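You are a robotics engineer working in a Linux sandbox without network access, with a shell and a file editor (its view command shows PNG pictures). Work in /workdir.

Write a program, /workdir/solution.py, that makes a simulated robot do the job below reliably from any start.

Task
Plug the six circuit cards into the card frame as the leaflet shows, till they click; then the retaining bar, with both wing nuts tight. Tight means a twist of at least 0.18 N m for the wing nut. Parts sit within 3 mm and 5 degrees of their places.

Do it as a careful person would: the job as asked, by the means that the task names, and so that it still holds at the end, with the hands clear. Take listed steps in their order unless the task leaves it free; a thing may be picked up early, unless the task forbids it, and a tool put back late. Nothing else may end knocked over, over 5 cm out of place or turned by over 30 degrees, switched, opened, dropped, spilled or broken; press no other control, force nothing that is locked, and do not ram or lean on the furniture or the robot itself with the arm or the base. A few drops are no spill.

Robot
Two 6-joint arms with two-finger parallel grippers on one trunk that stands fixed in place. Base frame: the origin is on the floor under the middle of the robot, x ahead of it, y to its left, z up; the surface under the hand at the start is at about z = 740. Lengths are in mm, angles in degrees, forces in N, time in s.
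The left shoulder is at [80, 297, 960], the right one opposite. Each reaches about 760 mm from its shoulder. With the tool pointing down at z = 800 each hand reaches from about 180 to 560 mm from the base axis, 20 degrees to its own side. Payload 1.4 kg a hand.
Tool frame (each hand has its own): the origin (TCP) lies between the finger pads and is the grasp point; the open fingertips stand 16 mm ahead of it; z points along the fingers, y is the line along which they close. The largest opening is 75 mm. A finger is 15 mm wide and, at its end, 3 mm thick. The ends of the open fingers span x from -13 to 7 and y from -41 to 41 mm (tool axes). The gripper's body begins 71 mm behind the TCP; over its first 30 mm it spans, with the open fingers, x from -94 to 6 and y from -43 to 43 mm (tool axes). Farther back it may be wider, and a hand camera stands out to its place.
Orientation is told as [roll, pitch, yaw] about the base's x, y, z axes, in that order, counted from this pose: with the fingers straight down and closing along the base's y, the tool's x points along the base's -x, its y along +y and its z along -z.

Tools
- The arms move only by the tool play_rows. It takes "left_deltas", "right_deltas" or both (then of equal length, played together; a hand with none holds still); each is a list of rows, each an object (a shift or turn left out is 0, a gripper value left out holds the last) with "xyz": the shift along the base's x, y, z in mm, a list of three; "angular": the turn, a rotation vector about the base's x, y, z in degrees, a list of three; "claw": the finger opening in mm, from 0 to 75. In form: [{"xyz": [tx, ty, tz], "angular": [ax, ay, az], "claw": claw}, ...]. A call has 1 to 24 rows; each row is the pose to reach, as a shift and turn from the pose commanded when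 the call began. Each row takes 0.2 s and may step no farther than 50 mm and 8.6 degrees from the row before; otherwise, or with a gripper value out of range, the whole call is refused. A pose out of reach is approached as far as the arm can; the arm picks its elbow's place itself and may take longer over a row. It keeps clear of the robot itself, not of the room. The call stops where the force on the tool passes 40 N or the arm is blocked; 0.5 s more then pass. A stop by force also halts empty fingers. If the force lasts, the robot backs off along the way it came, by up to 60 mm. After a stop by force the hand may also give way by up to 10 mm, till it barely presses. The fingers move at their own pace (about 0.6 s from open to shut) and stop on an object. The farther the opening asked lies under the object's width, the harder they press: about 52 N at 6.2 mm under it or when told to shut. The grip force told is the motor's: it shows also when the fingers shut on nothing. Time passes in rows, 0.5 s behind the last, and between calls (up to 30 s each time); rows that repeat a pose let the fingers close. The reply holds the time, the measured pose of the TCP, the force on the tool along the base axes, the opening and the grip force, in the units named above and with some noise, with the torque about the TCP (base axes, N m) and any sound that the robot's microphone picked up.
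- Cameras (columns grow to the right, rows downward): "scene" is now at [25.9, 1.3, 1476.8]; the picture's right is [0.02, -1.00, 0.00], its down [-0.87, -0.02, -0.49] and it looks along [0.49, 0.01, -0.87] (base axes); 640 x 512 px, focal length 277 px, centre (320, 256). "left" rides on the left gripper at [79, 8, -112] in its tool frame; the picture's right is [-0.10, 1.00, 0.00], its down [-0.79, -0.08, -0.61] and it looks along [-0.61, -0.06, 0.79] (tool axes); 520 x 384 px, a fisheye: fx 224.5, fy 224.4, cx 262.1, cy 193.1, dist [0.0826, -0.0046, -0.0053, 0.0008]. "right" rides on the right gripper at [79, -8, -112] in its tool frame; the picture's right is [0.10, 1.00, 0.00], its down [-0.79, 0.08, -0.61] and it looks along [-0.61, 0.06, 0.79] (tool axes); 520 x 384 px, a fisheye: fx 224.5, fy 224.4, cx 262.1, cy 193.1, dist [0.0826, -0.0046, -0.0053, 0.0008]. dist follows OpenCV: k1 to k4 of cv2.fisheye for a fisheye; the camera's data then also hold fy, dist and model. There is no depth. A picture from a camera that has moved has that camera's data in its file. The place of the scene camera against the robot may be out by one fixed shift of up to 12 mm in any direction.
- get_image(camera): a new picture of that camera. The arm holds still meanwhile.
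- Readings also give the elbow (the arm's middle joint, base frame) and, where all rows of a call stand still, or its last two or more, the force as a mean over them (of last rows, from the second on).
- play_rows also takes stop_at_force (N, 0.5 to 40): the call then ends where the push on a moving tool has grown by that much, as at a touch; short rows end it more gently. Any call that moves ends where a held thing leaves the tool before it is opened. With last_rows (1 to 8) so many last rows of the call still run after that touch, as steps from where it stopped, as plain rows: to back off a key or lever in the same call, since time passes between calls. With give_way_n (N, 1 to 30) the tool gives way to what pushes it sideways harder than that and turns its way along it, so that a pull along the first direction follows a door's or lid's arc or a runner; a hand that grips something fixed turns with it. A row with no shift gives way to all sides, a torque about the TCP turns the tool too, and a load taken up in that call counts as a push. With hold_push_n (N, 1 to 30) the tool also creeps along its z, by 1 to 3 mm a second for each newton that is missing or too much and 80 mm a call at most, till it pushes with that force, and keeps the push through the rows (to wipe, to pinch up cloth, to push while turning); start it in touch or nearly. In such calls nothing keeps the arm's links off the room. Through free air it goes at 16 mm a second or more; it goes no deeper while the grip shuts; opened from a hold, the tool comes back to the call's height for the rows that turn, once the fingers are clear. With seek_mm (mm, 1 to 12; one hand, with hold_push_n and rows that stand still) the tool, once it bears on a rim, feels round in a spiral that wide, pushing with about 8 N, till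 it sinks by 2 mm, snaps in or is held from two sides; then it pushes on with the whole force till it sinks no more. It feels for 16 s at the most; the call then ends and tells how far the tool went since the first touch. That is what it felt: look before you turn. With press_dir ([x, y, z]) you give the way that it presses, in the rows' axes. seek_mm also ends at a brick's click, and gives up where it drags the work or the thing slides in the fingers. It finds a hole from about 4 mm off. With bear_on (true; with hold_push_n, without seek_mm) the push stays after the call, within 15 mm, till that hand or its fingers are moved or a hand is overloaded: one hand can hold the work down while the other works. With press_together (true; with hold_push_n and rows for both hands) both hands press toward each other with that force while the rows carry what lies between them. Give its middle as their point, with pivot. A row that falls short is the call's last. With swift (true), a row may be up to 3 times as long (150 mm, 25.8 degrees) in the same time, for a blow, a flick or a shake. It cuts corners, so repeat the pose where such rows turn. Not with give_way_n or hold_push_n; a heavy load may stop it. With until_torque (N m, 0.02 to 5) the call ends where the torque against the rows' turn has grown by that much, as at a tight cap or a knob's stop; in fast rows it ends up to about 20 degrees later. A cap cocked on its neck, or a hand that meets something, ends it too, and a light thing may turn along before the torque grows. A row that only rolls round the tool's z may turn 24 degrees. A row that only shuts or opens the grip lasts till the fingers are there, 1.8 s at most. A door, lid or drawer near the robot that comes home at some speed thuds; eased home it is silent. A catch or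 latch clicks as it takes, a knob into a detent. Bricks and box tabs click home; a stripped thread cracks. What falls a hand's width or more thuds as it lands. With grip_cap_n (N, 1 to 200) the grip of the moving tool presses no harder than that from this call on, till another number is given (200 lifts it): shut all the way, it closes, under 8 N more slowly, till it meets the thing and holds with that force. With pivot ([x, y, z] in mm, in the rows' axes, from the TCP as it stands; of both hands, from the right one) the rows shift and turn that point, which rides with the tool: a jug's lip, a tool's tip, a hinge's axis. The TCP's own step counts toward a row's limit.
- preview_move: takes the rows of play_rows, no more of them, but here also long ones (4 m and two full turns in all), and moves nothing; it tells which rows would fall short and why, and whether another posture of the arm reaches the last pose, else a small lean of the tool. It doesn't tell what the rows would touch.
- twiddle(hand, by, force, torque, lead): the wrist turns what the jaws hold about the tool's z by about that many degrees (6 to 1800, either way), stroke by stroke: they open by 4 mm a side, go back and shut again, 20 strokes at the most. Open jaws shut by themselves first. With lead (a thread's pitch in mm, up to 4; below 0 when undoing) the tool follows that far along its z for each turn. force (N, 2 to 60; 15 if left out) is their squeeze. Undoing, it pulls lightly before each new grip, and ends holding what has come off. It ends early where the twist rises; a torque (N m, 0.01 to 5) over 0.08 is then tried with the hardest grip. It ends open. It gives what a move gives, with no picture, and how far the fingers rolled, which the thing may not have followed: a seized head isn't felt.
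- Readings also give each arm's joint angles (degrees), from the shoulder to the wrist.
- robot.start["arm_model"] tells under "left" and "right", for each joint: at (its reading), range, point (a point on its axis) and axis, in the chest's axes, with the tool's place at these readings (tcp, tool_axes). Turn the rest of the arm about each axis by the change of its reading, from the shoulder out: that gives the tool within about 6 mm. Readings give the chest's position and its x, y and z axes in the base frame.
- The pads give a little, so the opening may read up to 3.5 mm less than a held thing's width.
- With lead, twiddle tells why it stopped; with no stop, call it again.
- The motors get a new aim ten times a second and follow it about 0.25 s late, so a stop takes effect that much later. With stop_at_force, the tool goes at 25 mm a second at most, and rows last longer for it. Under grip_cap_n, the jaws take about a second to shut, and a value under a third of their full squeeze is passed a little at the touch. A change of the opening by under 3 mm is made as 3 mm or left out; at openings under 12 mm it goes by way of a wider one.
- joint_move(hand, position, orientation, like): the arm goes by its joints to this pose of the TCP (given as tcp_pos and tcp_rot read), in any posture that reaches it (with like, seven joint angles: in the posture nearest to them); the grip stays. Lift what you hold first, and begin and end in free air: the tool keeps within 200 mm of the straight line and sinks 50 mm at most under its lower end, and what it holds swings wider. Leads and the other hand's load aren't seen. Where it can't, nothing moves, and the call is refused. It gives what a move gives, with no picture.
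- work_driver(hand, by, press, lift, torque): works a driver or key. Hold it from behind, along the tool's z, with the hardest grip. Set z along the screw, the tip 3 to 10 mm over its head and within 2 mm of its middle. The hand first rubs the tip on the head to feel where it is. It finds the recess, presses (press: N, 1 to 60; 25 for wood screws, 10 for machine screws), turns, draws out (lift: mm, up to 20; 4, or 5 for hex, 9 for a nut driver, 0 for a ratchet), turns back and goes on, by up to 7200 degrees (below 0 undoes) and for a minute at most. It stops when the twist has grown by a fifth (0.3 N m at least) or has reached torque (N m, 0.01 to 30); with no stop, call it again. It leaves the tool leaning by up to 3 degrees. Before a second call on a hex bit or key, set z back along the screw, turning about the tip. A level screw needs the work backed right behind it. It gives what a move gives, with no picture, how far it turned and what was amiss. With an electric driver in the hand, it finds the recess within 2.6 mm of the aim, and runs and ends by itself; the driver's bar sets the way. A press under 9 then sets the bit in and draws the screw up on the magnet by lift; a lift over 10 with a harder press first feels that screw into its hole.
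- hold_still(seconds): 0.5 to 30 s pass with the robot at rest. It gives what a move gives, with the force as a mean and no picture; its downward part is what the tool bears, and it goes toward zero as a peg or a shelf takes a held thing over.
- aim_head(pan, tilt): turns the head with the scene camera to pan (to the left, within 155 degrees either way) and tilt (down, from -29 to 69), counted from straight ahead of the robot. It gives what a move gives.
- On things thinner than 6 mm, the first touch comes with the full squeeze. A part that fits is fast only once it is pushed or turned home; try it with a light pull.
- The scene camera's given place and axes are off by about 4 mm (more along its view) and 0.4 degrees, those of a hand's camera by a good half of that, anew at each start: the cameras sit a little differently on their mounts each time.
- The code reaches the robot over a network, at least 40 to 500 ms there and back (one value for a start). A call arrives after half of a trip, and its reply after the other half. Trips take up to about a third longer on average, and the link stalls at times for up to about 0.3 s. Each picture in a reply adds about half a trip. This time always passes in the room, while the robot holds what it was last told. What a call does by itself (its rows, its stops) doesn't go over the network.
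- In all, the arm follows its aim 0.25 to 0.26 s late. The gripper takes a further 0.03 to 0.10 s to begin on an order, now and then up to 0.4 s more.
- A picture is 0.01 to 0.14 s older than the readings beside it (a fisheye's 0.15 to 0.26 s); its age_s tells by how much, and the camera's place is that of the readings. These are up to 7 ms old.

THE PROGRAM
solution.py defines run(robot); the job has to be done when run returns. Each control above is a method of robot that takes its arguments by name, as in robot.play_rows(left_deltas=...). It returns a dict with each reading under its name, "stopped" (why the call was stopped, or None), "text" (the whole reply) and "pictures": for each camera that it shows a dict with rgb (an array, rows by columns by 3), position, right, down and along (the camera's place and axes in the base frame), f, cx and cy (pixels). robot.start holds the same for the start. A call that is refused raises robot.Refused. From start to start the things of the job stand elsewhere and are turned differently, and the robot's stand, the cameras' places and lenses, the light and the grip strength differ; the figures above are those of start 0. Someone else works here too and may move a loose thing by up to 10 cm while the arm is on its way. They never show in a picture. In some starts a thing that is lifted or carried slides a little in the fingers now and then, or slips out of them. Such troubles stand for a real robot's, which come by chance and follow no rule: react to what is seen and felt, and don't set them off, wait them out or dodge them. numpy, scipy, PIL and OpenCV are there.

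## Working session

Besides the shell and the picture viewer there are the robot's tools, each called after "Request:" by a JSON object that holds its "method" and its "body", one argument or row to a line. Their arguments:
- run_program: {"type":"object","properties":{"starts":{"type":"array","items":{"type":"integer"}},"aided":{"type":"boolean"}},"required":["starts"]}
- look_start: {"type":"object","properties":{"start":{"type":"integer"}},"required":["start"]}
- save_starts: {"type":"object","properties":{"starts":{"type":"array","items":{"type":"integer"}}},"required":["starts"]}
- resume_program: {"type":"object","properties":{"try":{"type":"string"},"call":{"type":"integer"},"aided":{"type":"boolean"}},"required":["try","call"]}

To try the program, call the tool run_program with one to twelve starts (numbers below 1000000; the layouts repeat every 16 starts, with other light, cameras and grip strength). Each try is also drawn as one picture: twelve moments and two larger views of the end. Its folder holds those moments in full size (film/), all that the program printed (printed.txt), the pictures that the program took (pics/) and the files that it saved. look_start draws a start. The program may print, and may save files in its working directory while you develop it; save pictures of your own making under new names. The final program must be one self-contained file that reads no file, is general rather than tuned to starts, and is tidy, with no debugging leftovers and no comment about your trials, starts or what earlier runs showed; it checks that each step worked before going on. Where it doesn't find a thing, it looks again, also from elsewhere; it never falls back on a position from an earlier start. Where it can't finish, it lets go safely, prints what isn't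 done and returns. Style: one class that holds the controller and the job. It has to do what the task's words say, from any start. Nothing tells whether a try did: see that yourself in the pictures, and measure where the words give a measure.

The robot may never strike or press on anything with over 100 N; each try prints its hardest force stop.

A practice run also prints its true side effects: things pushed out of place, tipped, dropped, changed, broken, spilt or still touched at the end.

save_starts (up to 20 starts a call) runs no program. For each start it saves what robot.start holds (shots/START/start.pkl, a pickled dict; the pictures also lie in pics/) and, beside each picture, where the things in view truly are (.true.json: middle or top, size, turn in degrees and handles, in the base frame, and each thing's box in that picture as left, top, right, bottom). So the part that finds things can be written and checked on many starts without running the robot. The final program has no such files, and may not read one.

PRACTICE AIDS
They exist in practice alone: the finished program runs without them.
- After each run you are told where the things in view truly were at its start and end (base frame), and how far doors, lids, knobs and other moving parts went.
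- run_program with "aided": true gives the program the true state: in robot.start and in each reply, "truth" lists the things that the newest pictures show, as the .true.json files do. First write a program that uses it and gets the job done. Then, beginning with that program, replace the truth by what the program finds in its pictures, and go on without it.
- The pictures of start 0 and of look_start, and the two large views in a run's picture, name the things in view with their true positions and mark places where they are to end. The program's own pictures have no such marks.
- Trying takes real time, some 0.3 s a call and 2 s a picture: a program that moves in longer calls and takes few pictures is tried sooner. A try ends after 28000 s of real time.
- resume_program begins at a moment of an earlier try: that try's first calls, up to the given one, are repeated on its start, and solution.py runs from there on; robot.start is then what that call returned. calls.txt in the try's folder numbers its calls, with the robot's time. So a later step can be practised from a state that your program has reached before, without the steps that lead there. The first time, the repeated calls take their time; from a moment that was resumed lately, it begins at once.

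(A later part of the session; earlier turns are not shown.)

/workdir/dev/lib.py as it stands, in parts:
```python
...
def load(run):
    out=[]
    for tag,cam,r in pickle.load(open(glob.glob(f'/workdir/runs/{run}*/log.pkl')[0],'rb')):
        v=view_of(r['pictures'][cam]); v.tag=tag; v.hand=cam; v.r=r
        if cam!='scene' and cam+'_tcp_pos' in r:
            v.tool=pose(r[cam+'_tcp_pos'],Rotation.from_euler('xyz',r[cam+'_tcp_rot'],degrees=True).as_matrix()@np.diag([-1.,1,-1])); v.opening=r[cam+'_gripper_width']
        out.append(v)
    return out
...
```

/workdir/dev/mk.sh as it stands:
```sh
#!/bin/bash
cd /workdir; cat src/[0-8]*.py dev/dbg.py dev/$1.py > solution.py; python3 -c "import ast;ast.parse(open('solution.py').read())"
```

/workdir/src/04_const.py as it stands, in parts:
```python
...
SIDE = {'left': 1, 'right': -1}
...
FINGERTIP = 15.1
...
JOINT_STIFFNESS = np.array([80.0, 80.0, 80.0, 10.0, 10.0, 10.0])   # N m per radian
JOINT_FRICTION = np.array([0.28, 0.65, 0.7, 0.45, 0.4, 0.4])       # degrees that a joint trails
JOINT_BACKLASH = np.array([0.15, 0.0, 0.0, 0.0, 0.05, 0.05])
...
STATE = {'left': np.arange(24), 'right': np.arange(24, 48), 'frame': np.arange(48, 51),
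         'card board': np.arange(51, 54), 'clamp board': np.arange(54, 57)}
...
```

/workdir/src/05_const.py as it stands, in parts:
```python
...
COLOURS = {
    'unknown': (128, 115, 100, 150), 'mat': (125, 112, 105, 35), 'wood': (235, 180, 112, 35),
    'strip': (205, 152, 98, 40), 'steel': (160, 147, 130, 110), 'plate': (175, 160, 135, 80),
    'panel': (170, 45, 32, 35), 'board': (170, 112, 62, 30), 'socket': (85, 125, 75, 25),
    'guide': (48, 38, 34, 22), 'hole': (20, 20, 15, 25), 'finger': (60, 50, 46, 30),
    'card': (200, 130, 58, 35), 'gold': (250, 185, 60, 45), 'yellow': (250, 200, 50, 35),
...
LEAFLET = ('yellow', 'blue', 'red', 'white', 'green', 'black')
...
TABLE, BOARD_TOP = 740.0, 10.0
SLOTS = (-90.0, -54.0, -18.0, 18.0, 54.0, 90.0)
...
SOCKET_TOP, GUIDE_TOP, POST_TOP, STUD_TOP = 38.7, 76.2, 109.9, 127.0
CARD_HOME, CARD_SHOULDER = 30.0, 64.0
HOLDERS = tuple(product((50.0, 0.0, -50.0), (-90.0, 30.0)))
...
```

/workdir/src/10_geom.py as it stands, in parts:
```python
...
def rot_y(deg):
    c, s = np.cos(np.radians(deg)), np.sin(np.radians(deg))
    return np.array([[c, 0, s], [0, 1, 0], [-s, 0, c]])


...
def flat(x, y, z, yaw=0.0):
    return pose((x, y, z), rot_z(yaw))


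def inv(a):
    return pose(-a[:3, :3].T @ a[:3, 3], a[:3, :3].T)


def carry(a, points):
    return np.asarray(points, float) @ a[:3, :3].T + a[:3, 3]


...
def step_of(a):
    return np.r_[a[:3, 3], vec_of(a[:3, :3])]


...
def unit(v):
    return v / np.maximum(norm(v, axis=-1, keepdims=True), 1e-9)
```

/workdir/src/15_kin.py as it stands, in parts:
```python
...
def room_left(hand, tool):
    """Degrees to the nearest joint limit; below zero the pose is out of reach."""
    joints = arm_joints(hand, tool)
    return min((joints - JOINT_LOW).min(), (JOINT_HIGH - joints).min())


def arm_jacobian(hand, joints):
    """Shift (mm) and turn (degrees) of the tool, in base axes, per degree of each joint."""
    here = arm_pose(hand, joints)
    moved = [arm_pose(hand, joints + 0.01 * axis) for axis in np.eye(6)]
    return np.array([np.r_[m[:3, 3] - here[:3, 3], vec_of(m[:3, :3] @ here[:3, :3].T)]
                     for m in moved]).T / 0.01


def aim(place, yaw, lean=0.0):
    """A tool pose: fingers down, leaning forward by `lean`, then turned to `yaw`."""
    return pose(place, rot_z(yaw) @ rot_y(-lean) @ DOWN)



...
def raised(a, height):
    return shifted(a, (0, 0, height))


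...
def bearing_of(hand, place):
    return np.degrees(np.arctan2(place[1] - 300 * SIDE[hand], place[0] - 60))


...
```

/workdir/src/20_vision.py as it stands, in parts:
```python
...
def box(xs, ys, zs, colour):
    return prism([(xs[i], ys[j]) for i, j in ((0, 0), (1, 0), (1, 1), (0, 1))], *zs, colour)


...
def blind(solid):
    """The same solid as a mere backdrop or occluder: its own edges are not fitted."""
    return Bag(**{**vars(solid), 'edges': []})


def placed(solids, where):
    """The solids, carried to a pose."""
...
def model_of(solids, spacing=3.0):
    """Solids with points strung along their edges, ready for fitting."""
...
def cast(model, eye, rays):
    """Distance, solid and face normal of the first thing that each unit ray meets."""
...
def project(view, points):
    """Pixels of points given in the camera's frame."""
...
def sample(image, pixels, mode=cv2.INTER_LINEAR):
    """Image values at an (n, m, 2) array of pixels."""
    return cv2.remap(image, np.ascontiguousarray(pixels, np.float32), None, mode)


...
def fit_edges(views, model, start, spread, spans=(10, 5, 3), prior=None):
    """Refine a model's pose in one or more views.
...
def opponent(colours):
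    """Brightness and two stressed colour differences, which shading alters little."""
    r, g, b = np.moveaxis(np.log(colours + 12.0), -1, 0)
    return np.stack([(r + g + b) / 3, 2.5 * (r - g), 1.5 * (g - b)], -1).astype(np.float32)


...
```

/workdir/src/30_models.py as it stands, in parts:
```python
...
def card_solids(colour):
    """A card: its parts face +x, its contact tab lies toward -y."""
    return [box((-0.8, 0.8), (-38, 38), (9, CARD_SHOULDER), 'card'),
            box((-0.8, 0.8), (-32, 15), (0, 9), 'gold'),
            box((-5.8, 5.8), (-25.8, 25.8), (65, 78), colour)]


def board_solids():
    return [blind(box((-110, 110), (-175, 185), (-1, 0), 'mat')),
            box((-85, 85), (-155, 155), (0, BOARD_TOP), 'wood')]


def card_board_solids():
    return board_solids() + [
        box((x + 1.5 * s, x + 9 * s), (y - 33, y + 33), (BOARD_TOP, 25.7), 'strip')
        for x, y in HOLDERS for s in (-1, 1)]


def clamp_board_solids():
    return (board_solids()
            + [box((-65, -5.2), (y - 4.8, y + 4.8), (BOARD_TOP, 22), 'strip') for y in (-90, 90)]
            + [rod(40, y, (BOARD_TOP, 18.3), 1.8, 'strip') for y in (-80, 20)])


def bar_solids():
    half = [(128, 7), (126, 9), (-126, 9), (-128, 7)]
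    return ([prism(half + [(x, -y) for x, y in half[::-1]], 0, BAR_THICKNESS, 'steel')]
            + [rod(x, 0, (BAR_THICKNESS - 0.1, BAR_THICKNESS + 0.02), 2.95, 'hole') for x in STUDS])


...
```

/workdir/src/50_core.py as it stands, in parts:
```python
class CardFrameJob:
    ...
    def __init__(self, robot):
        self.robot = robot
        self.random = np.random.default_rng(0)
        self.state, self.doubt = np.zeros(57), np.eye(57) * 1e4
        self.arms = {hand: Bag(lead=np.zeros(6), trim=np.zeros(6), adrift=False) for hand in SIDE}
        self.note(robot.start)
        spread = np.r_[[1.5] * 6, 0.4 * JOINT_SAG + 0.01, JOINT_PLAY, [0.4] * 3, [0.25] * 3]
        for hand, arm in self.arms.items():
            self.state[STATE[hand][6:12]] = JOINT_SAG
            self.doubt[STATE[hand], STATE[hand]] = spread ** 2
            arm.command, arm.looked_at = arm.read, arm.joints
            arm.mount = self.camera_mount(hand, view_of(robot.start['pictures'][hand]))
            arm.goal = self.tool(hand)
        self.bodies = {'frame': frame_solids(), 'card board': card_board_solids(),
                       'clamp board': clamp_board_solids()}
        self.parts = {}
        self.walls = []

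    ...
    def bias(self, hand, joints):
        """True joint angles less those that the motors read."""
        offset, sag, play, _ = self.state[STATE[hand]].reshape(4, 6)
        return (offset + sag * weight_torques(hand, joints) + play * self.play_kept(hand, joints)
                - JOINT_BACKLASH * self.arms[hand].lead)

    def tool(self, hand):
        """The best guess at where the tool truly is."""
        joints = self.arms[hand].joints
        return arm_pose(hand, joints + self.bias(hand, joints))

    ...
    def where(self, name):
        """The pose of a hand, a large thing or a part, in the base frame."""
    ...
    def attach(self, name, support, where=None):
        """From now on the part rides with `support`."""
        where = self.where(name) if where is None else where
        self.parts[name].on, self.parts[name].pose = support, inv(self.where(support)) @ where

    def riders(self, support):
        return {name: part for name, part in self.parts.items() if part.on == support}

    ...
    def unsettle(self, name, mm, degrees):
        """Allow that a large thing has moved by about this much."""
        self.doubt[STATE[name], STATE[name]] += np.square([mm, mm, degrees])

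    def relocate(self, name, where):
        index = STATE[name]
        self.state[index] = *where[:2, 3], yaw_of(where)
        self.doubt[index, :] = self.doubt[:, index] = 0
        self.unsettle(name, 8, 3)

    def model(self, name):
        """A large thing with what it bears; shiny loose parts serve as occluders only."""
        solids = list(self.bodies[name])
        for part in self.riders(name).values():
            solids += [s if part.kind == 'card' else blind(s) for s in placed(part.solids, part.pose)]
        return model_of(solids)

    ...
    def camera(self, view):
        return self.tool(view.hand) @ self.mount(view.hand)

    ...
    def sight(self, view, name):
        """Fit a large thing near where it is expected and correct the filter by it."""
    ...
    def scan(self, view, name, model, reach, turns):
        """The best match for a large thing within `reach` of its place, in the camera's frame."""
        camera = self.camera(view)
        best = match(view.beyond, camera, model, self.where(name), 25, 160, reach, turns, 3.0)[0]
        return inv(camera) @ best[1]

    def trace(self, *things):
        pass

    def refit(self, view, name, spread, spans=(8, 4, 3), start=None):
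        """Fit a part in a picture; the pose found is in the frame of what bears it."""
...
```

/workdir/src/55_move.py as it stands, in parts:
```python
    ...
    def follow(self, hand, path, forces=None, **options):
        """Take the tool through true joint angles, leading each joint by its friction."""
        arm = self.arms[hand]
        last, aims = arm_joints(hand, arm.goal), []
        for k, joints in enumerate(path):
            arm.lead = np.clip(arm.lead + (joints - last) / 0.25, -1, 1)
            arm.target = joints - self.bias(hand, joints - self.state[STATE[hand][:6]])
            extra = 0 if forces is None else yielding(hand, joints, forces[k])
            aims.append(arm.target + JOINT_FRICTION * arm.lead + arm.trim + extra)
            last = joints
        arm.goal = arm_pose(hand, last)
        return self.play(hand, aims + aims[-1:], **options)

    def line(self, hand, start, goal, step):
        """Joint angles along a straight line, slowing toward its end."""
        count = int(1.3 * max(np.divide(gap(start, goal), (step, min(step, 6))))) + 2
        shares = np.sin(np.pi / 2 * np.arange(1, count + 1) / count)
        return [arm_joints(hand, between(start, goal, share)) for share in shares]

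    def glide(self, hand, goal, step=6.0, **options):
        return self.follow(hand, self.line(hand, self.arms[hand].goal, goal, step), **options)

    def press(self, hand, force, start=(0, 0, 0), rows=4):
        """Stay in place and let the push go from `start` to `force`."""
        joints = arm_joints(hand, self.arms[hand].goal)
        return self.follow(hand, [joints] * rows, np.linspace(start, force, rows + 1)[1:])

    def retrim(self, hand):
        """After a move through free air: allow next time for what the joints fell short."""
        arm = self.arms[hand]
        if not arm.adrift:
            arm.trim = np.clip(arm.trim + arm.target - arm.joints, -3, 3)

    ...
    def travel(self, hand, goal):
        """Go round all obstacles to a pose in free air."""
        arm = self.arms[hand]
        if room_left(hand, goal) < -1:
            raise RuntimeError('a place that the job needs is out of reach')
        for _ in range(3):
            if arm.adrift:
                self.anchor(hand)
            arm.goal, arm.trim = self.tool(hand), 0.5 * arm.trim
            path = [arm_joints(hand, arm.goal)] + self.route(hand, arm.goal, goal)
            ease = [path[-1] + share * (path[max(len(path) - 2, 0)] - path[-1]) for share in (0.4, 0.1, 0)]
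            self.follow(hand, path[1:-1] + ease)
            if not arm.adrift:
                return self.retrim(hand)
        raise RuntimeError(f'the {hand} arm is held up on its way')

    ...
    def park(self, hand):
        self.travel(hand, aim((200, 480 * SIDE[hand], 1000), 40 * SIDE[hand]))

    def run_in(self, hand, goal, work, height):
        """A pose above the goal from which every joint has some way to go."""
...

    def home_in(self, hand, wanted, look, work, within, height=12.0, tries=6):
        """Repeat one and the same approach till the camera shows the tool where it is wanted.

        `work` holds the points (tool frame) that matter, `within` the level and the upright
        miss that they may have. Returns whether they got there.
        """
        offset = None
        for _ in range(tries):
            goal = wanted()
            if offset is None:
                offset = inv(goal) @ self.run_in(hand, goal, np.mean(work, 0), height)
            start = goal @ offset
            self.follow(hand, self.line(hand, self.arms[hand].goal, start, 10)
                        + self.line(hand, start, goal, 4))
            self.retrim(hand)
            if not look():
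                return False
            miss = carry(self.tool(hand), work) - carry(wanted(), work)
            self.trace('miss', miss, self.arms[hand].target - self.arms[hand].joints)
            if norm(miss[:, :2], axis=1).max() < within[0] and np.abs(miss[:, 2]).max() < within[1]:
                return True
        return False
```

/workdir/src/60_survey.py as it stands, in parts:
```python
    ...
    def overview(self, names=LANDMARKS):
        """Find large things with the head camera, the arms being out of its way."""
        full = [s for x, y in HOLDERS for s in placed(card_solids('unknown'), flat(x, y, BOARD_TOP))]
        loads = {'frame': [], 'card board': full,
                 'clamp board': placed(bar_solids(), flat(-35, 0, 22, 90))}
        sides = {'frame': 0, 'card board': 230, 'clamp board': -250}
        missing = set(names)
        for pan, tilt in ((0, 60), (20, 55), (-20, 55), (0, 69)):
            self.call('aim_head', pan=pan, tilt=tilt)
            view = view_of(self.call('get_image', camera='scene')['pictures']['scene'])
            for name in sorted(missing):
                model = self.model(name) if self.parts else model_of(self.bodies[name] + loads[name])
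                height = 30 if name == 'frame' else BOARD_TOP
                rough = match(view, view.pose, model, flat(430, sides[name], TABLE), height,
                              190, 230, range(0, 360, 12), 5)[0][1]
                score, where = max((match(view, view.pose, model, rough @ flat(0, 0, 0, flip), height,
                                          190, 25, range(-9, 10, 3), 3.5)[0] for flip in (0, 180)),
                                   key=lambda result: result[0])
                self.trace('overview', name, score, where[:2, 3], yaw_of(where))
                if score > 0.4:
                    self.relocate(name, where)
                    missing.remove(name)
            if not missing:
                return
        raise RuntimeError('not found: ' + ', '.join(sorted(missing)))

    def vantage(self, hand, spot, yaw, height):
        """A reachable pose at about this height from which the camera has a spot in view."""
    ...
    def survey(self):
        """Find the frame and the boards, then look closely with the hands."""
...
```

View /workdir/tmp/m.png

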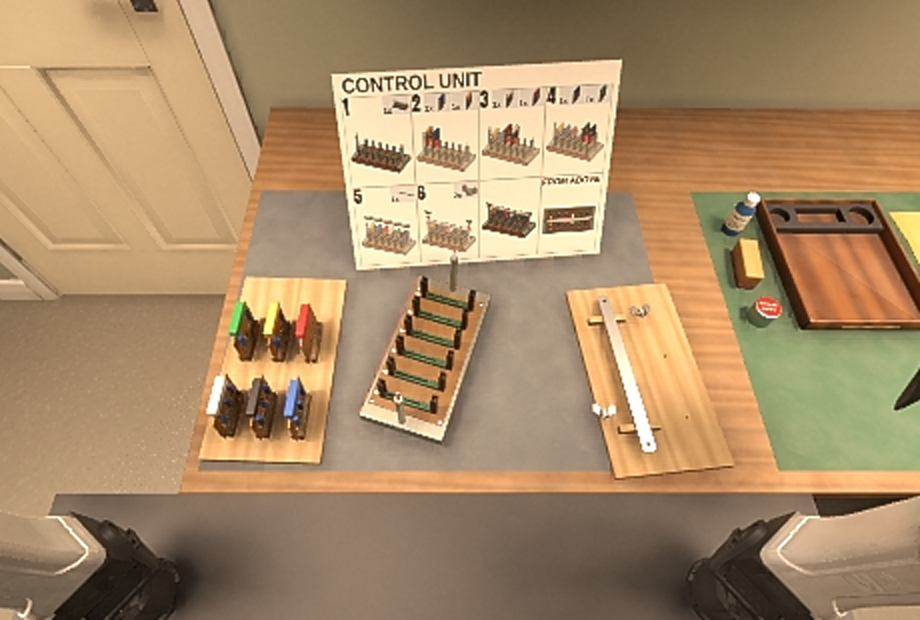

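Request:
{"method": "run_program", "body": {
  "starts": [1,2]
}}

```text
start 1: the program ran to its end; ended at 1128 s after 276 calls; force stops 0; side effects: none; picture: runs/010_start1/film.png
truly, at the start (base frame, mm): card frame middle [443.0, 101.0, 804.0], turned 168.0 degrees; retaining bar middle [414.0, -167.0, 765.0], turned 0.0 degrees; yellow circuit card middle [467.0, 311.0, 789.0], turned -91.0 degrees; blue circuit card middle [347.0, 262.0, 789.0], turned -91.0 degrees; red circuit card middle [467.0, 266.0, 789.0], turned 89.0 degrees; white circuit card middle [348.0, 362.0, 789.0], turned -91.0 degrees; green circuit card middle [468.0, 361.0, 789.0], turned -91.0 degrees; black circuit card middle [347.0, 312.0, 789.0], turned -91.0 degrees; wing nut middle [534.0, -208.0, 756.0], turned -78.0 degrees; wing nut middle [464.0, -244.0, 756.0], turned -142.0 degrees; clamp board middle [415.0, -202.0, 751.0], turned -90.0 degrees; slotted board middle [437.0, 314.0, 753.0], turned -91.0 degrees
truly, at the end (base frame, mm): card frame middle [443.0, 101.0, 804.0], turned 168.0 degrees; retaining bar middle [414.0, -167.0, 765.0], turned 0.0 degrees; yellow circuit card middle [467.0, 311.0, 789.0], turned -91.0 degrees; blue circuit card middle [347.0, 262.0, 789.0], turned -91.0 degrees; red circuit card middle [467.0, 266.0, 789.0], turned 89.0 degrees; white circuit card middle [348.0, 362.0, 789.0], turned -91.0 degrees; green circuit card middle [468.0, 361.0, 789.0], turned -91.0 degrees; black circuit card middle [347.0, 312.0, 789.0], turned -91.0 degrees; wing nut middle [534.0, -208.0, 756.0], turned -78.0 degrees; wing nut middle [464.0, -244.0, 756.0], turned -142.0 degrees; slotted board middle [437.0, 314.0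, 753.0], turned -91.0 degrees; putty tin middle [520.0, -425.0, 757.0], turned -100.0 degrees; clamp board middle [415.0, -202.0, 751.0], turned -90.0 degrees

start 2: the program ran to its end; ended at 1023 s after 276 calls; force stops 0; side effects: none; picture: runs/010_start2/film.png
truly, at the start (base frame, mm): card frame middle [442.0, 33.0, 804.0], turned -131.0 degrees; retaining bar middle [478.0, -201.0, 765.0], turned -5.0 degrees; yellow circuit card middle [521.0, 274.0, 789.0], turned -91.0 degrees; blue circuit card middle [400.0, 228.0, 789.0], turned -91.0 degrees; red circuit card middle [520.0, 230.0, 789.0], turned 89.0 degrees; white circuit card middle [402.0, 328.0, 789.0], turned -91.0 degrees; green circuit card middle [522.0, 324.0, 789.0], turned -91.0 degrees; black circuit card middle [401.0, 278.0, 789.0], turned -91.0 degrees; wing nut middle [517.0, -160.0, 756.0], turned -137.0 degrees; wing nut middle [334.0, -309.0, 756.0], turned -123.0 degrees; clamp board middle [476.0, -236.0, 751.0], turned -95.0 degrees; slotted board middle [491.0, 278.0, 753.0], turned -91.0 degrees
truly, at the end (base frame, mm): card frame middle [442.0, 33.0, 804.0], turned -131.0 degrees; retaining bar middle [478.0, -201.0, 765.0], turned -5.0 degrees; yellow circuit card middle [521.0, 274.0, 789.0], turned -91.0 degrees; blue circuit card middle [400.0, 228.0, 789.0], turned -91.0 degrees; red circuit card middle [520.0, 230.0, 789.0], turned 89.0 degrees; white circuit card middle [402.0, 328.0, 789.0], turned -91.0 degrees; green circuit card middle [522.0, 324.0, 789.0], turned -91.0 degrees; black circuit card middle [401.0, 278.0, 789.0], turned -91.0 degrees; wing nut middle [517.0, -160.0, 756.0], turned -137.0 degrees; wing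 nut middle [334.0, -309.0, 756.0], turned -123.0 degrees; slotted board middle [491.0, 278.0, 753.0], turned -91.0 degrees; putty tin middle [570.0, -475.0, 757.0], turned -100.0 degrees
```

```bash
cd /workdir; python3 - <<'E'
exec(open('dev/lib.py').read())
for st in (1,2):
    rec=pickle.load(open(f'runs/010_start{st}/rec.pkl','rb'))
    for h in('right','left'):
        for r in (420,300):
            for m in range(5):
                R=[x for x in rec if x[:3]==(h,r,m)]; q,sg,a=(np.array([x[k] for x in R]) for k in(3,4,5)); e=q-a
                if m<2:
                    c=np.array([np.linalg.lstsq(np.c_[np.ones(len(e)),sg[:,i]],e[:,i],rcond=None)[0] for i in range(6)]); b,d=c.T
                else: b=e.mean(0); d=(e*sg).mean(0)*0
                res=e-b-d*sg; J=arm_jacobian(h,q[0]); X=res@J.T
                if r==420 or m==0: print(st,h,r,m,'b',b,'d',d if m<2 else '','sd',res.std(0),'xy %.2f z %.2f'%(np.sqrt((X[:,:2]**2).sum(1).mean()),X[:,2].std()))
E
```

```text
1 right 420 0 b [-0.01 -0.16 -0.03 -0.04  0.   -0.04] d [0.27 0.8  0.46 0.41 0.43 0.39] sd [0.07 0.11 0.18 0.18 0.11 0.14] xy 0.76 z 0.77
1 right 420 1 b [ 0.01 -0.08 -0.13  0.07  0.04  0.03] d [0.31 0.74 0.27 0.39 0.49 0.38] sd [0.04 0.17 0.19 0.23 0.08 0.07] xy 0.97 z 0.95
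1 right 420 2 b [ 0.02 -0.03 -0.18 -0.04 -0.01  0.05] d  sd [0.07 0.35 0.2  0.15 0.06 0.12] xy 1.00 z 1.82
1 right 420 3 b [-0.01 -0.03 -0.35  0.1   0.04  0.07] d  sd [0.08 0.08 0.18 0.14 0.07 0.12] xy 0.88 z 0.98
1 right 420 4 b [ 0.01 -0.12 -0.07 -0.05  0.02  0.07] d  sd [0.08 0.11 0.17 0.11 0.06 0.07] xy 1.07 z 0.91
1 right 300 0 b [ 0.04 -0.16 -0.05 -0.04  0.01  0.05] d [0.27 0.66 0.41 0.33 0.47 0.42] sd [0.1  0.17 0.22 0.19 0.12 0.11] xy 0.78 z 0.50
1 left 420 0 b [-0.02 -0.1  -0.05 -0.02 -0.02  0.05] d [0.31 0.83 0.45 0.49 0.52 0.32] sd [0.08 0.11 0.22 0.17 0.11 0.15] xy 1.00 z 0.69
1 left 420 1 b [ 0.02 -0.14 -0.06  0.    0.02  0.05] d [0.3  0.76 0.3  0.33 0.48 0.31] sd [0.09 0.11 0.15 0.19 0.14 0.13] xy 1.07 z 0.85
1 left 420 2 b [-0.04 -0.12 -0.05 -0.1   0.01  0.04] d  sd [0.09 0.29 0.19 0.08 0.1  0.13] xy 1.03 z 2.04
1 left 420 3 b [-0.04 -0.08 -0.12 -0.02  0.02  0.01] d  sd [0.07 0.11 0.25 0.12 0.08 0.15] xy 0.93 z 0.97
1 left 420 4 b [ 0.02 -0.18 -0.01 -0.07  0.09  0.08] d  sd [0.08 0.17 0.17 0.19 0.06 0.06] xy 0.63 z 0.83
1 left 300 0 b [ 0.03 -0.16  0.07 -0.04  0.05  0.12] d [0.3  0.73 0.47 0.44 0.45 0.38] sd [0.08 0.16 0.22 0.18 0.11 0.13] xy 0.89 z 0.64
2 right 420 0 b [-0.02 -0.08 -0.09  0.03 -0.08 -0.01] d [0.28 0.84 0.49 0.36 0.45 0.28] sd [0.06 0.09 0.2  0.16 0.1  0.12] xy 0.65 z 0.80
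2 right 420 1 b [-0.02 -0.11 -0.08  0.04 -0.08  0.02] d [0.27 0.75 0.38 0.26 0.48 0.32] sd [0.09 0.14 0.21 0.13 0.16 0.13] xy 1.01 z 0.99
2 right 420 2 b [-0.01  0.01 -0.14  0.02 -0.07 -0.02] d  sd [0.06 0.29 0.21 0.15 0.05 0.09] xy 0.85 z 1.54
2 right 420 3 b [ 0.02 -0.07 -0.2   0.03 -0.    0.  ] d  sd [0.08 0.06 0.12 0.09 0.11 0.11] xy 0.86 z 0.74
2 right 420 4 b [-0.03 -0.06 -0.1   0.03 -0.03  0.03] d  sd [0.06 0.09 0.13 0.11 0.12 0.07] xy 0.59 z 0.75
2 right 300 0 b [-0.02 -0.08 -0.07  0.01 -0.09 -0.07] d [0.29 0.66 0.48 0.31 0.49 0.29] sd [0.08 0.14 0.16 0.15 0.1  0.12] xy 0.62 z 0.54
2 left 420 0 b [ 0.   -0.11 -0.11 -0.03  0.08  0.05] d [0.29 0.76 0.41 0.44 0.43 0.33] sd [0.08 0.1  0.14 0.16 0.14 0.08] xy 0.89 z 0.74
2 left 420 1 b [-0.02 -0.13 -0.1   0.05  0.02 -0.  ] d [0.28 0.71 0.25 0.31 0.41 0.36] sd [0.07 0.13 0.13 0.23 0.13 0.12] xy 1.16 z 0.95
2 left 420 2 b [-0.02 -0.07 -0.16 -0.02  0.05 -0.01] d  sd [0.06 0.23 0.12 0.15 0.09 0.09] xy 0.52 z 1.36
2 left 420 3 b [-0.01 -0.09 -0.03 -0.02  0.04  0.  ] d  sd [0.04 0.08 0.2  0.1  0.11 0.08] xy 0.88 z 0.61
2 left 420 4 b [ 0.01 -0.14 -0.09 -0.04  0.07  0.01] d  sd [0.05 0.14 0.17 0.17 0.05 0.09] xy 0.90 z 0.74
2 left 300 0 b [-0.02 -0.12 -0.04 -0.01  0.06 -0.01] d [0.27 0.59 0.42 0.37 0.41 0.41] sd [0.08 0.1  0.11 0.12 0.1  0.12] xy 0.55 z 0.37
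```

```bash
cd /workdir; python3 - <<'E'
import re
def sub(f,a,b):
    s=open(f).read(); assert s.count(a)==1,(f,a,s.count(a)); open(f,'w').write(s.replace(a,b))
open('dev/ed.py','w').write('''def sub(f,a,b):
    f='/workdir/src/'+[x for x in __import__('os').listdir('/workdir/src') if x.startswith(f)][0]
    s=open(f).read(); assert s.count(a)==1,(f,a,s.count(a)); open(f,'w').write(s.replace(a,b))
''')
exec(open('dev/ed.py').read())
sub('04','[0.28, 0.65, 0.7, 0.45, 0.4, 0.4])       #','[0.29, 0.76, 0.43, 0.39, 0.45, 0.35])    #')
sub('04','JOINT_BACKLASH','JOINT_DROOP = np.array([0.0, 0.12, 0.08, 0.0, 0.0, 0.0])\nJOINT_BACKLASH')
sub('55','JOINT_FRICTION * arm.lead + arm.trim + extra','JOINT_FRICTION * arm.lead - JOINT_DROOP + arm.trim + extra')
sub('55','arm.trim + arm.target - arm.joints, -3, 3','arm.trim + 0.35 * (arm.target - arm.joints), -3, 3')
sub('55','arm.goal, arm.trim = self.tool(hand), 0.5 * arm.trim','arm.goal = self.tool(hand)')
sub('30','''def board_solids():
    return [blind(box((-110, 110), (-175, 185), (-1, 0), 'mat')),
            box((-85, 85), (-155, 155), (0, BOARD_TOP), 'wood')]''','''def board_solids(mat_ends):
    return [blind(box((-110, mat_ends), (-170, 185), (-1, 0), 'mat')),
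            box((-85, 85), (-155, 155), (0, BOARD_TOP), 'wood')]''')
sub('30','return board_solids() + [','return board_solids(110) + [')
sub('30','return (board_solids()\n','''return (board_solids(-10) + [blind(box((50, 130), (-170, 185), (-1, 0), 'table'))]\n''')
sub('05',"'strip': (205","'table': (195, 130, 85, 45),\n    'strip': (205")
sub('50','''        solids = list(self.bodies[name])
        for part in self.riders(name).values():
            solids += [s if part.kind == 'card' else blind(s) for s in placed(part.solids, part.pose)]''','''        solids = list(self.bodies[name])
        for part in self.riders(name).values():
            solids += [s if part.plain else blind(s) for s in placed(part.solids, part.pose)]''')
sub('50','''        self.parts = {}
''','''        self.parts = {colour: Bag(solids=card_solids('unknown'), on='card board', plain=False,
                                  pose=flat(x, y, BOARD_TOP), spacing=2.0)
                      for colour, (x, y) in zip(LEAFLET, HOLDERS)}
        self.parts['bar'] = Bag(solids=bar_solids(), on='clamp board', plain=False,
                                pose=flat(-35, 0, 22, 90), spacing=1.5)
''')
sub('60','''        full = [s for x, y in HOLDERS for s in placed(card_solids('unknown'), flat(x, y, BOARD_TOP))]
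        loads = {'frame': [], 'card board': full,
                 'clamp board': placed(bar_solids(), flat(-35, 0, 22, 90))}
''','')
sub('60','self.model(name) if self.parts else model_of(self.bodies[name] + loads[name])','self.model(name)')
sub('55','''        offset = None
        for _ in range(tries):
            goal = wanted()
            if offset is None:
                offset = inv(goal) @ self.run_in(hand, goal, np.mean(work, 0), height)
            start = goal @ offset
            self.follow(hand, self.line(hand, self.arms[hand].goal, start, 10)
                        + self.line(hand, start, goal, 4))
            self.retrim(hand)
            if not look():
                return False
            miss = carry(self.tool(hand), work) - carry(wanted(), work)
            self.trace('miss', miss, self.arms[hand].target - self.arms[hand].joints)
            if norm(miss[:, :2], axis=1).max() < within[0] and np.abs(miss[:, 2]).max() < within[1]:
                return True
        return False
''','''        def there():
            miss = carry(self.tool(hand), work) - carry(wanted(), work)
            self.trace('miss', miss, self.arms[hand].target - self.arms[hand].joints)
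            return norm(miss[:, :2], axis=1).max() < within[0] and np.abs(miss[:, 2]).max() < within[1]

        offset = inv(wanted()) @ self.run_in(hand, wanted(), np.mean(work, 0), height)
        for _, repeat in product(range(tries), range(4)):
            goal = wanted()
            self.follow(hand, self.line(hand, self.arms[hand].goal, goal @ offset, 14)
                        + self.line(hand, goal @ offset, goal, 4))
            self.retrim(hand)
            if self.arms[hand].adrift:
                return False
            if repeat == 3 or there():
                if not look():
                    return False
                if there():
                    return True
        return False
''')
sub('55','height=12.0, tries=6','height=12.0, tries=3')
E
cat >> src/30_models.py <<'E'
def pinch(point, yaw, lean, depth):
    """A grip on a point, in its thing's frame, with the fingertips reaching `depth` below it."""
    along = FINGERTIP - (depth - 5.2 * abs(np.sin(np.radians(lean)))) / np.cos(np.radians(lean))
    return aim(point, yaw, lean) @ pose((-0.3, 0, -along))


E
cat >> src/20_vision.py <<'E'

def colours_at(view, model, seen, points):
    """The colours of those points of a model that show in the picture."""
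    points = np.asarray(points, float)
    eye = inv(seen)[:3, 3]
    pixels = project(view, carry(seen, points))[None]
    shows = ((cast(model, eye, unit(points - eye))[0] > norm(points - eye, axis=1) - 0.6)
             & (sample(view.free, pixels)[0] > 0.99))
    return sample(view.image, pixels)[0][shows]

E
cat >> src/60_survey.py <<'E'
    def inspect(self, hand, name, turn=0.0, height=930.0, spot=(0, 0, 0)):
        """Look at a large thing from above; if it isn't there, find it again."""
        for attempt in range(4):
            place = carry(self.where(name), spot)
            yaw = bearing_of(hand, place) + turn * (-1) ** (attempt // 2)
            self.travel(hand, self.vantage(hand, place, yaw, height))
            view = self.look(hand)
            if name in view.sighted or self.regain(view, name):
                return view
            for arm in SIDE:
                self.park(arm)
            self.overview([name])
        raise RuntimeError(f'the {name} cannot be made out')

    def regain(self, view, name):
        """Search a picture widely for a large thing that has been moved."""
        model = self.model(name)
        seen = self.scan(view, name, model, 125, range(-42, 43, 6))
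        found = fit_edges([(view.beyond, np.eye(4))], model, seen, [10] * 3 + [4] * 3, (12, 6, 3))
        self.trace('regain', name, found)
        if found.quality < 0.6 or found.count < 200:
            return False
        self.relocate(name, self.camera(view) @ found.pose)
        return self.sight(view, name)

    def face_frame(self, hand):
        """Tell the frame's ends apart: the sockets' dark slits run out toward the red panel."""
        lead = 0.0
        for turn in (0, 50, -50):
            view = self.inspect(hand, 'frame', turn)
            model, seen = self.model('frame'), inv(self.camera(view)) @ self.where('frame')
            for x in SLOTS:
                front, rear = (colours_at(view, model, seen, [(x, s * y, SOCKET_TOP) for y in range(20, 33)])
                               for s in (-1, 1))
                if min(len(front), len(rear)) > 4:
                    lead += np.log((rear[:, 1].mean() + 5) / (front[:, 1].mean() + 5))
            self.trace('facing', lead)
            if abs(lead) > 1.2:
                break
        if lead < 0:
            self.state[STATE['frame'][2]] += 180
            self.unsettle('frame', 1, 0.2)

    def sort_cards(self):
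        """Tell which card stands in which holder, and which way it faces."""
        shades, blue = [[] for _ in HOLDERS], np.zeros((len(HOLDERS), 2, 2))
        for turn in (-55, 55):
            view = self.inspect('left', 'card board', turn, 900, (0, -30, 0))
            model = self.model('card board')
            seen = inv(self.camera(view)) @ self.where('card board')
            wood = np.median(colours_at(view, model, seen, list(product(
                range(-70, 71, 10), (-140, -35, -25, 90, 130), [BOARD_TOP]))), 0)
            view.image = view.image * (COLOURS['wood'][:3] / wood).astype(np.float32)
            for k, (x, y) in enumerate(HOLDERS):
                shades[k] += list(colours_at(view, model, seen, list(product(
                    (x - 1.5, x, x + 1.5), y + np.arange(-20, 21, 2), [BOARD_TOP + 78]))))
                for side, s in enumerate((-1, 1)):
                    face = colours_at(view, model, seen, list(product(
                        [x + 3 * s], y + np.arange(-32, 33, 1.5), BOARD_TOP + np.arange(36, 57, 2))))
                    blue[k, side] += (face[:, 2] > 0.75 * face[:, 0]).sum(), len(face)
        looks = opponent(np.array([np.median(shade or [COLOURS['unknown'][:3]], 0) for shade in shades]))
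        known = opponent(np.array([COLOURS[colour][:3] for colour in LEAFLET], float))
        costs = norm((known[:, None] - looks) * (0.7, 1, 1), axis=2)
        for colour, k in zip(LEAFLET, linear_sum_assignment(costs)[1]):
            behind, ahead = (blue[k, :, 0] + 2) / (blue[k, :, 1] + 30)
            self.trace('card', colour, k, costs[:, k], blue[k].ravel())
            card = self.parts[colour]
            card.solids, card.plain = card_solids(colour), True
            card.pose = (flat(*HOLDERS[k], BOARD_TOP, 0 if ahead > behind else 180)
                         @ pose((-0.4, 0, 0), rot_y(2.3)))

E
cat > src/70_cards.py <<'E'
    # -------------------------------------------------------------- the cards

    def slot(self, colour, height=CARD_HOME):
        return self.where('frame') @ pose((SLOTS[LEAFLET.index(colour)], 0, height))

    def card_grip(self, colour):
        """The hand, and the grip on the handle's ends, that reach both holder and slot best."""
        options = []
        for hand, yaw, lean in product(SIDE, (0, 180), range(0, 41, 5)):
            grip = pinch((0, 0, 71.5), yaw, lean, 5.5)
            take = self.where(colour) @ grip
            room = min(room_left(hand, p) for p in (
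                take, raised(take, 35), self.slot(colour) @ grip, self.slot(colour, 92) @ grip))
            high = room_left(hand, self.slot(colour, 125) @ grip)
            options.append((lean / 10 + max(12 - room, 0) / 2 + 2 * (high < 2) + 2 * (hand == 'right'),
                            hand, yaw, lean, room, grip))
        best = min(options, key=lambda option: option[0])
        self.trace('grip', colour, *best[:5])
        return best[1], best[-1]

    def take_card(self, colour):
        hand, grip = self.card_grip(colour)
        card = self.parts[colour]
        self.grip(hand, 70)
        self.travel(hand, raised(self.where(colour) @ grip, 25))
        view = self.look(hand)
        found = self.refit(view, colour, [1, 1, 0.3, 0.3, 1, 0.5])
        card.pose = found.pose
        self.glide(hand, self.where(colour) @ grip, 5)
        self.trace('at', step_of(inv(self.where(colour) @ grip) @ self.tool(hand)))
        width = self.grip(hand, 0)
        self.trace('width', width)
        self.attach(colour, hand)
        self.glide(hand, raised(self.arms[hand].goal, 30), 6)
        self.unsettle('card board', 1.5, 0.5)
        view = self.look(hand)
        card.pose = self.refit(view, colour, [2, 2, 2, 2, 3, 2]).pose
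        self.trace('in hand', step_of(inv(card.pose) @ inv(grip)))
        return hand

    def plug_card(self, hand, colour):
        card = self.parts[colour]

        def wanted(height):
            return self.slot(colour, height) @ inv(card.pose)

        def look():
            view = self.look(hand)
            card.pose = self.refit(view, colour, [1, 0.5, 1, 0.7, 1.5, 0.7], (5, 3)).pose
            return 'frame' in view.sighted

        self.travel(hand, wanted(GUIDE_TOP + 14))
        look()
        corners = carry(card.pose, [(0, -38, 9), (0, 38, 9)])
        self.trace('homed', self.home_in(hand, lambda: wanted(GUIDE_TOP + 2), look, corners, (1.5, 3), 10))
        self.glide(hand, wanted(SOCKET_TOP + 12), 4)
        self.trace('in guides', step_of(inv(self.slot(colour)) @ self.where(colour)))
        reply = self.glide(hand, wanted(CARD_HOME), 4)
        self.trace('on socket', step_of(inv(self.slot(colour)) @ self.where(colour)))
        force = 0
        while not reply.clicked and force < 36:
            reply = self.press(hand, (0, 0, -force - 4), (0, 0, -force), 2)
            force += 4
            self.trace('push', force, step_of(inv(self.slot(colour)) @ self.where(colour)), self.reply[hand + '_contact_force'])
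        self.press(hand, (0, 0, 0), (0, 0, -force))
        look()
        self.trace('end', step_of(inv(self.slot(colour)) @ self.where(colour)))
        self.grip(hand, 66)
        self.attach(colour, 'frame', self.slot(colour))
        self.glide(hand, raised(self.arms[hand].goal, 25), 8)

E
cat > dev/x3.py <<'E'
def main(j):
    j.survey()
    j.face_frame('left')
    j.sort_cards()
    for c in LEAFLET[:3]:
        h=j.take_card(c); j.plug_card(h,c)
    j.inspect('left','frame',30,950)
E
dev/mk.sh x3
```

```text
(no output)
```

Request:
{"method": "run_program", "body": {
  "starts": [0,5]
}}

```text
start 0: the program ran to its end; ended at 165 s after 100 calls; force stops 2, the hardest at 42 N; side effects: none; picture: runs/011_start0/film.png
truly, at the start (base frame, mm): card frame middle [412.0, 32.0, 804.0], turned -55.0 degrees; retaining bar middle [398.0, -212.0, 765.0], turned -4.0 degrees; yellow circuit card middle [421.0, 290.0, 789.0], turned -88.0 degrees; blue circuit card middle [303.0, 237.0, 789.0], turned -88.0 degrees; red circuit card middle [423.0, 246.0, 789.0], turned 92.0 degrees; white circuit card middle [300.0, 337.0, 789.0], turned -88.0 degrees; green circuit card middle [420.0, 340.0, 789.0], turned -88.0 degrees; black circuit card middle [301.0, 287.0, 789.0], turned -88.0 degrees; wing nut middle [309.0, -161.0, 756.0], turned 174.0 degrees; wing nut middle [502.0, -302.0, 756.0], turned -125.0 degrees; slotted board middle [391.0, 292.0, 753.0], turned -88.0 degrees; clamp board middle [395.0, -247.0, 751.0], turned -94.0 degrees
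truly, at the end (base frame, mm): card frame middle [412.0, 32.0, 804.0], turned -55.0 degrees; retaining bar middle [398.0, -212.0, 765.0], turned -4.0 degrees; yellow circuit card middle [361.0, 105.0, 815.0], turned -55.0 degrees; blue circuit card middle [381.0, 78.0, 832.0], turned -55.0 degrees; red circuit card middle [405.0, 50.0, 841.0], turned -54.0 degrees; white circuit card middle [300.0, 337.0, 789.0], turned -88.0 degrees; green circuit card middle [420.0, 340.0, 789.0], turned -88.0 degrees; black circuit card middle [301.0, 287.0, 789.0], turned -88.0 degrees; wing nut middle [309.0, -161.0, 756.0], turned 174.0 degrees; wing nut middle [502.0, -302.0, 756.0], turned -125.0 degrees; control unit leaflet middle [719.0, 25.0, 873.0], turned -88.0 degrees; slotted board middle [391.0, 292.0, 753.0], turned -88.0 degrees; clamp board middle [395.0, -247.0, 751.0], turned -94.0 degrees; putty tin middle [470.0, -475.0, 757.0], turned -100.0 degrees; record brush middle [565.0, -475.0, 759.0], turned -8.0 degrees

start 5: the program ran to its end; ended at 159 s after 96 calls; force stops 1, the hardest at 41 N; side effects: none; picture: runs/011_start5/film.png
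truly, at the start (base frame, mm): card frame middle [304.0, 74.0, 804.0], turned -33.0 degrees; retaining bar middle [350.0, -126.0, 765.0], turned -4.0 degrees; yellow circuit card middle [346.0, 316.0, 789.0], turned -89.0 degrees; blue circuit card middle [227.0, 263.0, 789.0], turned -89.0 degrees; red circuit card middle [347.0, 271.0, 789.0], turned 91.0 degrees; white circuit card middle [225.0, 363.0, 789.0], turned -89.0 degrees; green circuit card middle [345.0, 366.0, 789.0], turned -89.0 degrees; black circuit card middle [226.0, 313.0, 789.0], turned -89.0 degrees; wing nut middle [187.0, -162.0, 749.0], turned 33.0 degrees; wing nut middle [269.0, -230.0, 756.0], turned 71.0 degrees; slotted board middle [316.0, 318.0, 753.0], turned -89.0 degrees; clamp board middle [348.0, -161.0, 751.0], turned -94.0 degrees; control unit leaflet middle [648.0, 72.0, 873.0], turned -94.0 degrees
truly, at the end (base frame, mm): card frame middle [304.0, 74.0, 804.0], turned -33.0 degrees; retaining bar middle [350.0, -126.0, 765.0], turned -4.0 degrees; yellow circuit card middle [228.0, 125.0, 817.0], turned 147.0 degrees; blue circuit card middle [260.0, 104.0, 810.0], turned -33.0 degrees; red circuit card middle [290.0, 84.0, 820.0], turned -33.0 degrees; white circuit card middle [225.0, 363.0, 789.0], turned -89.0 degrees; green circuit card middle [345.0, 366.0, 789.0], turned -89.0 degrees; black circuit card middle [226.0, 313.0, 789.0], turned -89.0 degrees; wing nut middle [187.0, -162.0, 749.0], turned 33.0 degrees; wing nut middle [269.0, -230.0, 756.0], turned 71.0 degrees; clamp board middle [348.0, -161.0, 751.0], turned -94.0 degrees; slotted board middle [316.0, 318.0, 753.0], turned -89.0 degrees; control unit leaflet middle [648.0, 72.0, 873.0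], turned -94.0 degrees; putty tin middle [420.0, -425.0, 757.0], turned -100.0 degrees; record brush middle [515.0, -425.0, 759.0], turned -8.0 degrees; wooden case middle [525.0, -590.0, 755.0], turned -90.0 degrees
```

```bash
cd /workdir; grep -vE "PIC|taken|route 0.00|sight c" runs/011_start0/trace.txt | cut -c1-170 | head -100
```

```text
4 8s overview card board 0.55 [383.5 286.5] -87.00
4 8s overview clamp board 0.81 [ 390. -250.] -93.00
4 8s overview frame 0.81 [405. 26.5] -54.00
6 14s sight frame q0.80 n1866 [-11.8 16.88 -8.31 1.45 2.65 -3.54] 4.57
6 14s facing 4.799317
8 18s sight frame q0.77 n602 [-0.12 -0.34 -0.5 0.09 0.09 0.11] 0.21
10 22s sight frame q0.80 n211 [ 0.36 0.14 -0.38 0.11 -0.13 -0.06] 0.14
10 22s card yellow 3 [0.44 2.43 2.88 1.41 2.64 1.46] [ 0. 396. 6. 275.]
10 22s card blue 0 [2.31 0.54 3.54 0.67 2.32 0.92] [ 0. 533. 0. 45.]
10 22s card red 1 [2.69 3.64 0.42 2.79 4.92 2.49] [ 70. 513. 0. 92.]
10 22s card white 4 [1.78 1.18 3.21 0.1 2.39 0.89] [ 0. 55. 99. 539.]
10 22s card green 5 [1.81 1.83 4.34 1.63 0.99 1.79] [ 0. 98. 102. 582.]
10 22s card black 2 [1.54 1.48 2.77 0.6 2.62 0.46] [ 0. 390. 0. 267.]
10 22s grip yellow 0.00 left 0 0 17.73
14 30s sight frame q0.74 n161 [ 0.28 -0.01 0.43 -0.04 -0.07 -0.05] 0.35
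14 30s refit yellow q0.79 n184 [ 0.52 -0. -0.04 0.05 -0.56 0.19]
15 32s at [-0.91 -0.07 0.22 0. 0.02 0.3 ]
16 34s width 51.00
18 36s sight frame q0.75 n187 [ 0.31 0.38 -0.08 0.06 -0.07 -0.07] 0.38
18 36s refit yellow q0.69 n230 [-3.67 -1.5 -2.3 0.39 2.92 0.39]
18 36s in hand [ 4.34 -0.28 2.31 -0.68 -2.99 -0.68]
20 41s sight frame q0.78 n1342 [ 0.7 -0.73 1.37 -0.24 -0.19 -0.02] 2.16
20 41s refit yellow q0.64 n231 [-0.88 -0.16 -0.71 -0.17 1.01 -0.46]
21 44s miss [[-1.63 2.36 -1.34] [-1.76 2.55 -1.62]] [ 0.22 0.05 -0.46 0.03 0.09 0.04]
22 46s miss [[-1.18 1.27 -0.95] [-1.03 1.05 -0.71]] [-0.15 0.02 -0.25 0.02 -0.28 0.08]
23 48s miss [[-0.55 1.11 -0.6 ] [-0.53 1.09 -0.62]] [ 0.05 -0.07 -0.06 -0.08 -0.06 0.07]
24 48s sight frame q0.77 n1321 [ 0.31 -0.6 0.4 -0.19 0. -0.01] 0.81
24 48s refit yellow q0.63 n231 [ 0.84 -0.08 0.55 -0.22 -0.83 -0.23]
24 48s miss [[-0.21 1.16 0.01] [-0.04 0.92 -0.22]] [ 0.05 -0.07 -0.06 -0.08 -0.06 0.07]
24 48s homed True
25 52s in guides [-0.54 0.96 31.65 0.24 -0.19 -0.06]
26 54s on socket [-0.7 1.56 30.13 1.13 -0.43 -0.32]
27 55s push 4 [-0.77 1.48 29.76 1.32 -0.63 -0.31] [-2.4, -1.4, 21.8]
28 56s push 8 [-1.04 1.27 29.43 1.52 -0.44 -0.4 ] [-3.4, -1.4, 24.0]
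29 58s push 12 [-1.73 0.9 27.79 1.64 -0.05 -0.4 ] [-5.9, -1.1, 25.6]
30 59s push 16 [-3.86 0.12 24.66 1.66 0.55 -0.4 ] [-5.5, -1.4, 29.0]
31 60s push 20 [-5.13 -0.28 23.46 1.67 0.75 -0.41] [-5.2, -1.5, 33.1]
32 61s push 24 [-5.48 -0.29 22.74 1.97 0.94 -0.4 ] [-5.6, -2.4, 36.5]
33 62s push 28 [-5.54 -0.43 22.32 2.17 1.03 -0.39] [-6.9, -2.3, 38.7]
34 63s TEXT stops so far: 1, the hardest at 41 N
34 63s TEXT stopped in row 2 (left hand): the force on the tool passed its limit at 41 N (the readings are from after the stop); the commanded pose is now the measured on
34 63s cut stopped in row 2 (left hand): the force on the tool passed its limit at 41 N (the readings are from after the stop); the commanded pose is now the measured one
left_tcp_pos: [360.8, 106.8, 884.4]
left_tcp_rot: [4.1, -1.3, -58.4]
left_contact_force: [0.6, 0.9, 3.0]
left_torque: [0.0, -0.02, -0.03]
left_gripper_width: 51.0
left_grasp_force: 52.1
left_joint angles: [36.8, 27.9, 0.0, 91.5, 57.9, 93.3, -21.6]
left_elbow: [175.1, 214.0, 1192.8]
right_tcp_pos: [198.1, -481.6, 1003.8]
right_tcp_rot: [-1.1, -1.0, -40.4]
right_contact_force: [0.4, 0.4, -0.5]
right_torque: [-0.02, 0.02, -0.03]
right_gripper_width: 74.9
right_grasp_force: 0.0
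right_joint angles: [-50.3, -1.1, 0.0, 100.1, 79.8, 90.9, -9.9]
right_elbow: [69.9, -312.0, 1223.9]
left joints allow a turn about the tool's z of: [100.0, -140.0]
chest position: [-0.0, -0.1, 960.1]
chest axes: [[1.0, 0.0, 0.0], [0.0, 1.0, 0.0], [0.0, 0.0, 1.0]]
head pan, tilt: [0.0, 60.1]
stops so far: 1, the hardest at 41 N
stopped in row 2 (left hand): the force on the tool passed its limit at 41 N (the readings are from after the stop); the commanded pose is now the measured one
34 63s push 32 [-2.87 1.05 29.72 2.83 0.32 -0.35] [0.6, 0.9, 3.0]
35 65s TEXT stops so far: 1, the hardest at 41 N
35 65s push 36 [-4.26 -1.93 -0.03 1.49 1.86 -0.12] [1.4, 0.0, 26.8]
36 66s TEXT stops so far: 1, the hardest at 41 N
37 66s sight frame q0.75 n1032 [-1.41 -0.07 0.81 -0.07 0.35 -0.05] 3.02
37 66s refit yellow q0.62 n228 [ 2.5 0.07 1.8 -0.09 -2.75 0.37]
37 66s end [ 0.86 0.93 5.21 1.98 -1.27 0.24]
38 68s TEXT stops so far: 1, the hardest at 41 N
39 70s TEXT stops so far: 1, the hardest at 41 N
39 70s grip blue 0.00 left 0 0 12.66
40 70s TEXT stops so far: 1, the hardest at 41 N
41 71s TEXT stops so far: 1, the hardest at 41 N
41 71s route -0.04 0 8
42 74s TEXT stops so far: 1, the hardest at 41 N
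43 74s sight frame q0.49 n288 [-0.35 0.27 0.35 -0.18 -0.05 -0.03] 0.30
43 74s refit blue q0.81 n185 [ 0.48 -0.24 -0.3 0.05 -0.2 0.03]
44 77s TEXT stops so far: 1, the hardest at 41 N
44 77s at [1.72 0.45 0.48 0.29 0.53 0.17]
45 78s TEXT stops so far: 1, the hardest at 41 N
45 78s width 51.00
46 81s TEXT stops so far: 1, the hardest at 41 N
47 81s sight frame q0.64 n318 [-0.76 -0.69 0.67 -0.28 0. -0.25] 0.98
47 81s refit blue q0.76 n221 [-1.64 1.63 -3.5 0.45 3.85 -0.05]
47 81s in hand [-0.32 -0.07 2.65 -0.45 -3.43 -0.13]
48 86s TEXT stops so far: 1, the hardest at 41 N
49 86s sight frame q0.77 n1366 [-0.21 0.87 0.6 0.25 0.17 0.09] 2.27
49 86s refit blue q0.64 n221 [-2.55 -0.13 -1.69 -0.11 2.99 -0.09]
50 88s TEXT stops so far: 1, the hardest at 41 N
50 88s miss [[-1.19 1.52 -0.87] [-1.06 1.34 -1.05]] [ 0.02 -0.4 0.37 -0.56 -0.05 0.2 ]
51 91s TEXT stops so far: 1, the hardest at 41 N
51 91s miss [[-0.98 1.59 -0.29] [-0.85 1.4 -0.48]] [ 0.11 -0.05 -0.03 -0.23 0.07 0.28]
52 93s TEXT stops so far: 1, the hardest at 41 N
52 93s miss [[-1.1 0.56 -0.47] [-1.21 0.72 -0.42]] [-0.05 0.19 -0.41 0.17 -0.08 -0.19]
53 93s sight frame q0.74 n1255 [-0.31 0.03 0.12 0.21 0.29 -0.02] 4.21
53 93s refit blue q0.69 n221 [ 1.14 0.04 0.51 -0.03 -1.19 -0.14]
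53 93s miss [[-0.49 0.07 0.1 ] [-0.48 0.07 0.14]] [-0.05 0.19 -0.41 0.17 -0.08 -0.19]
```

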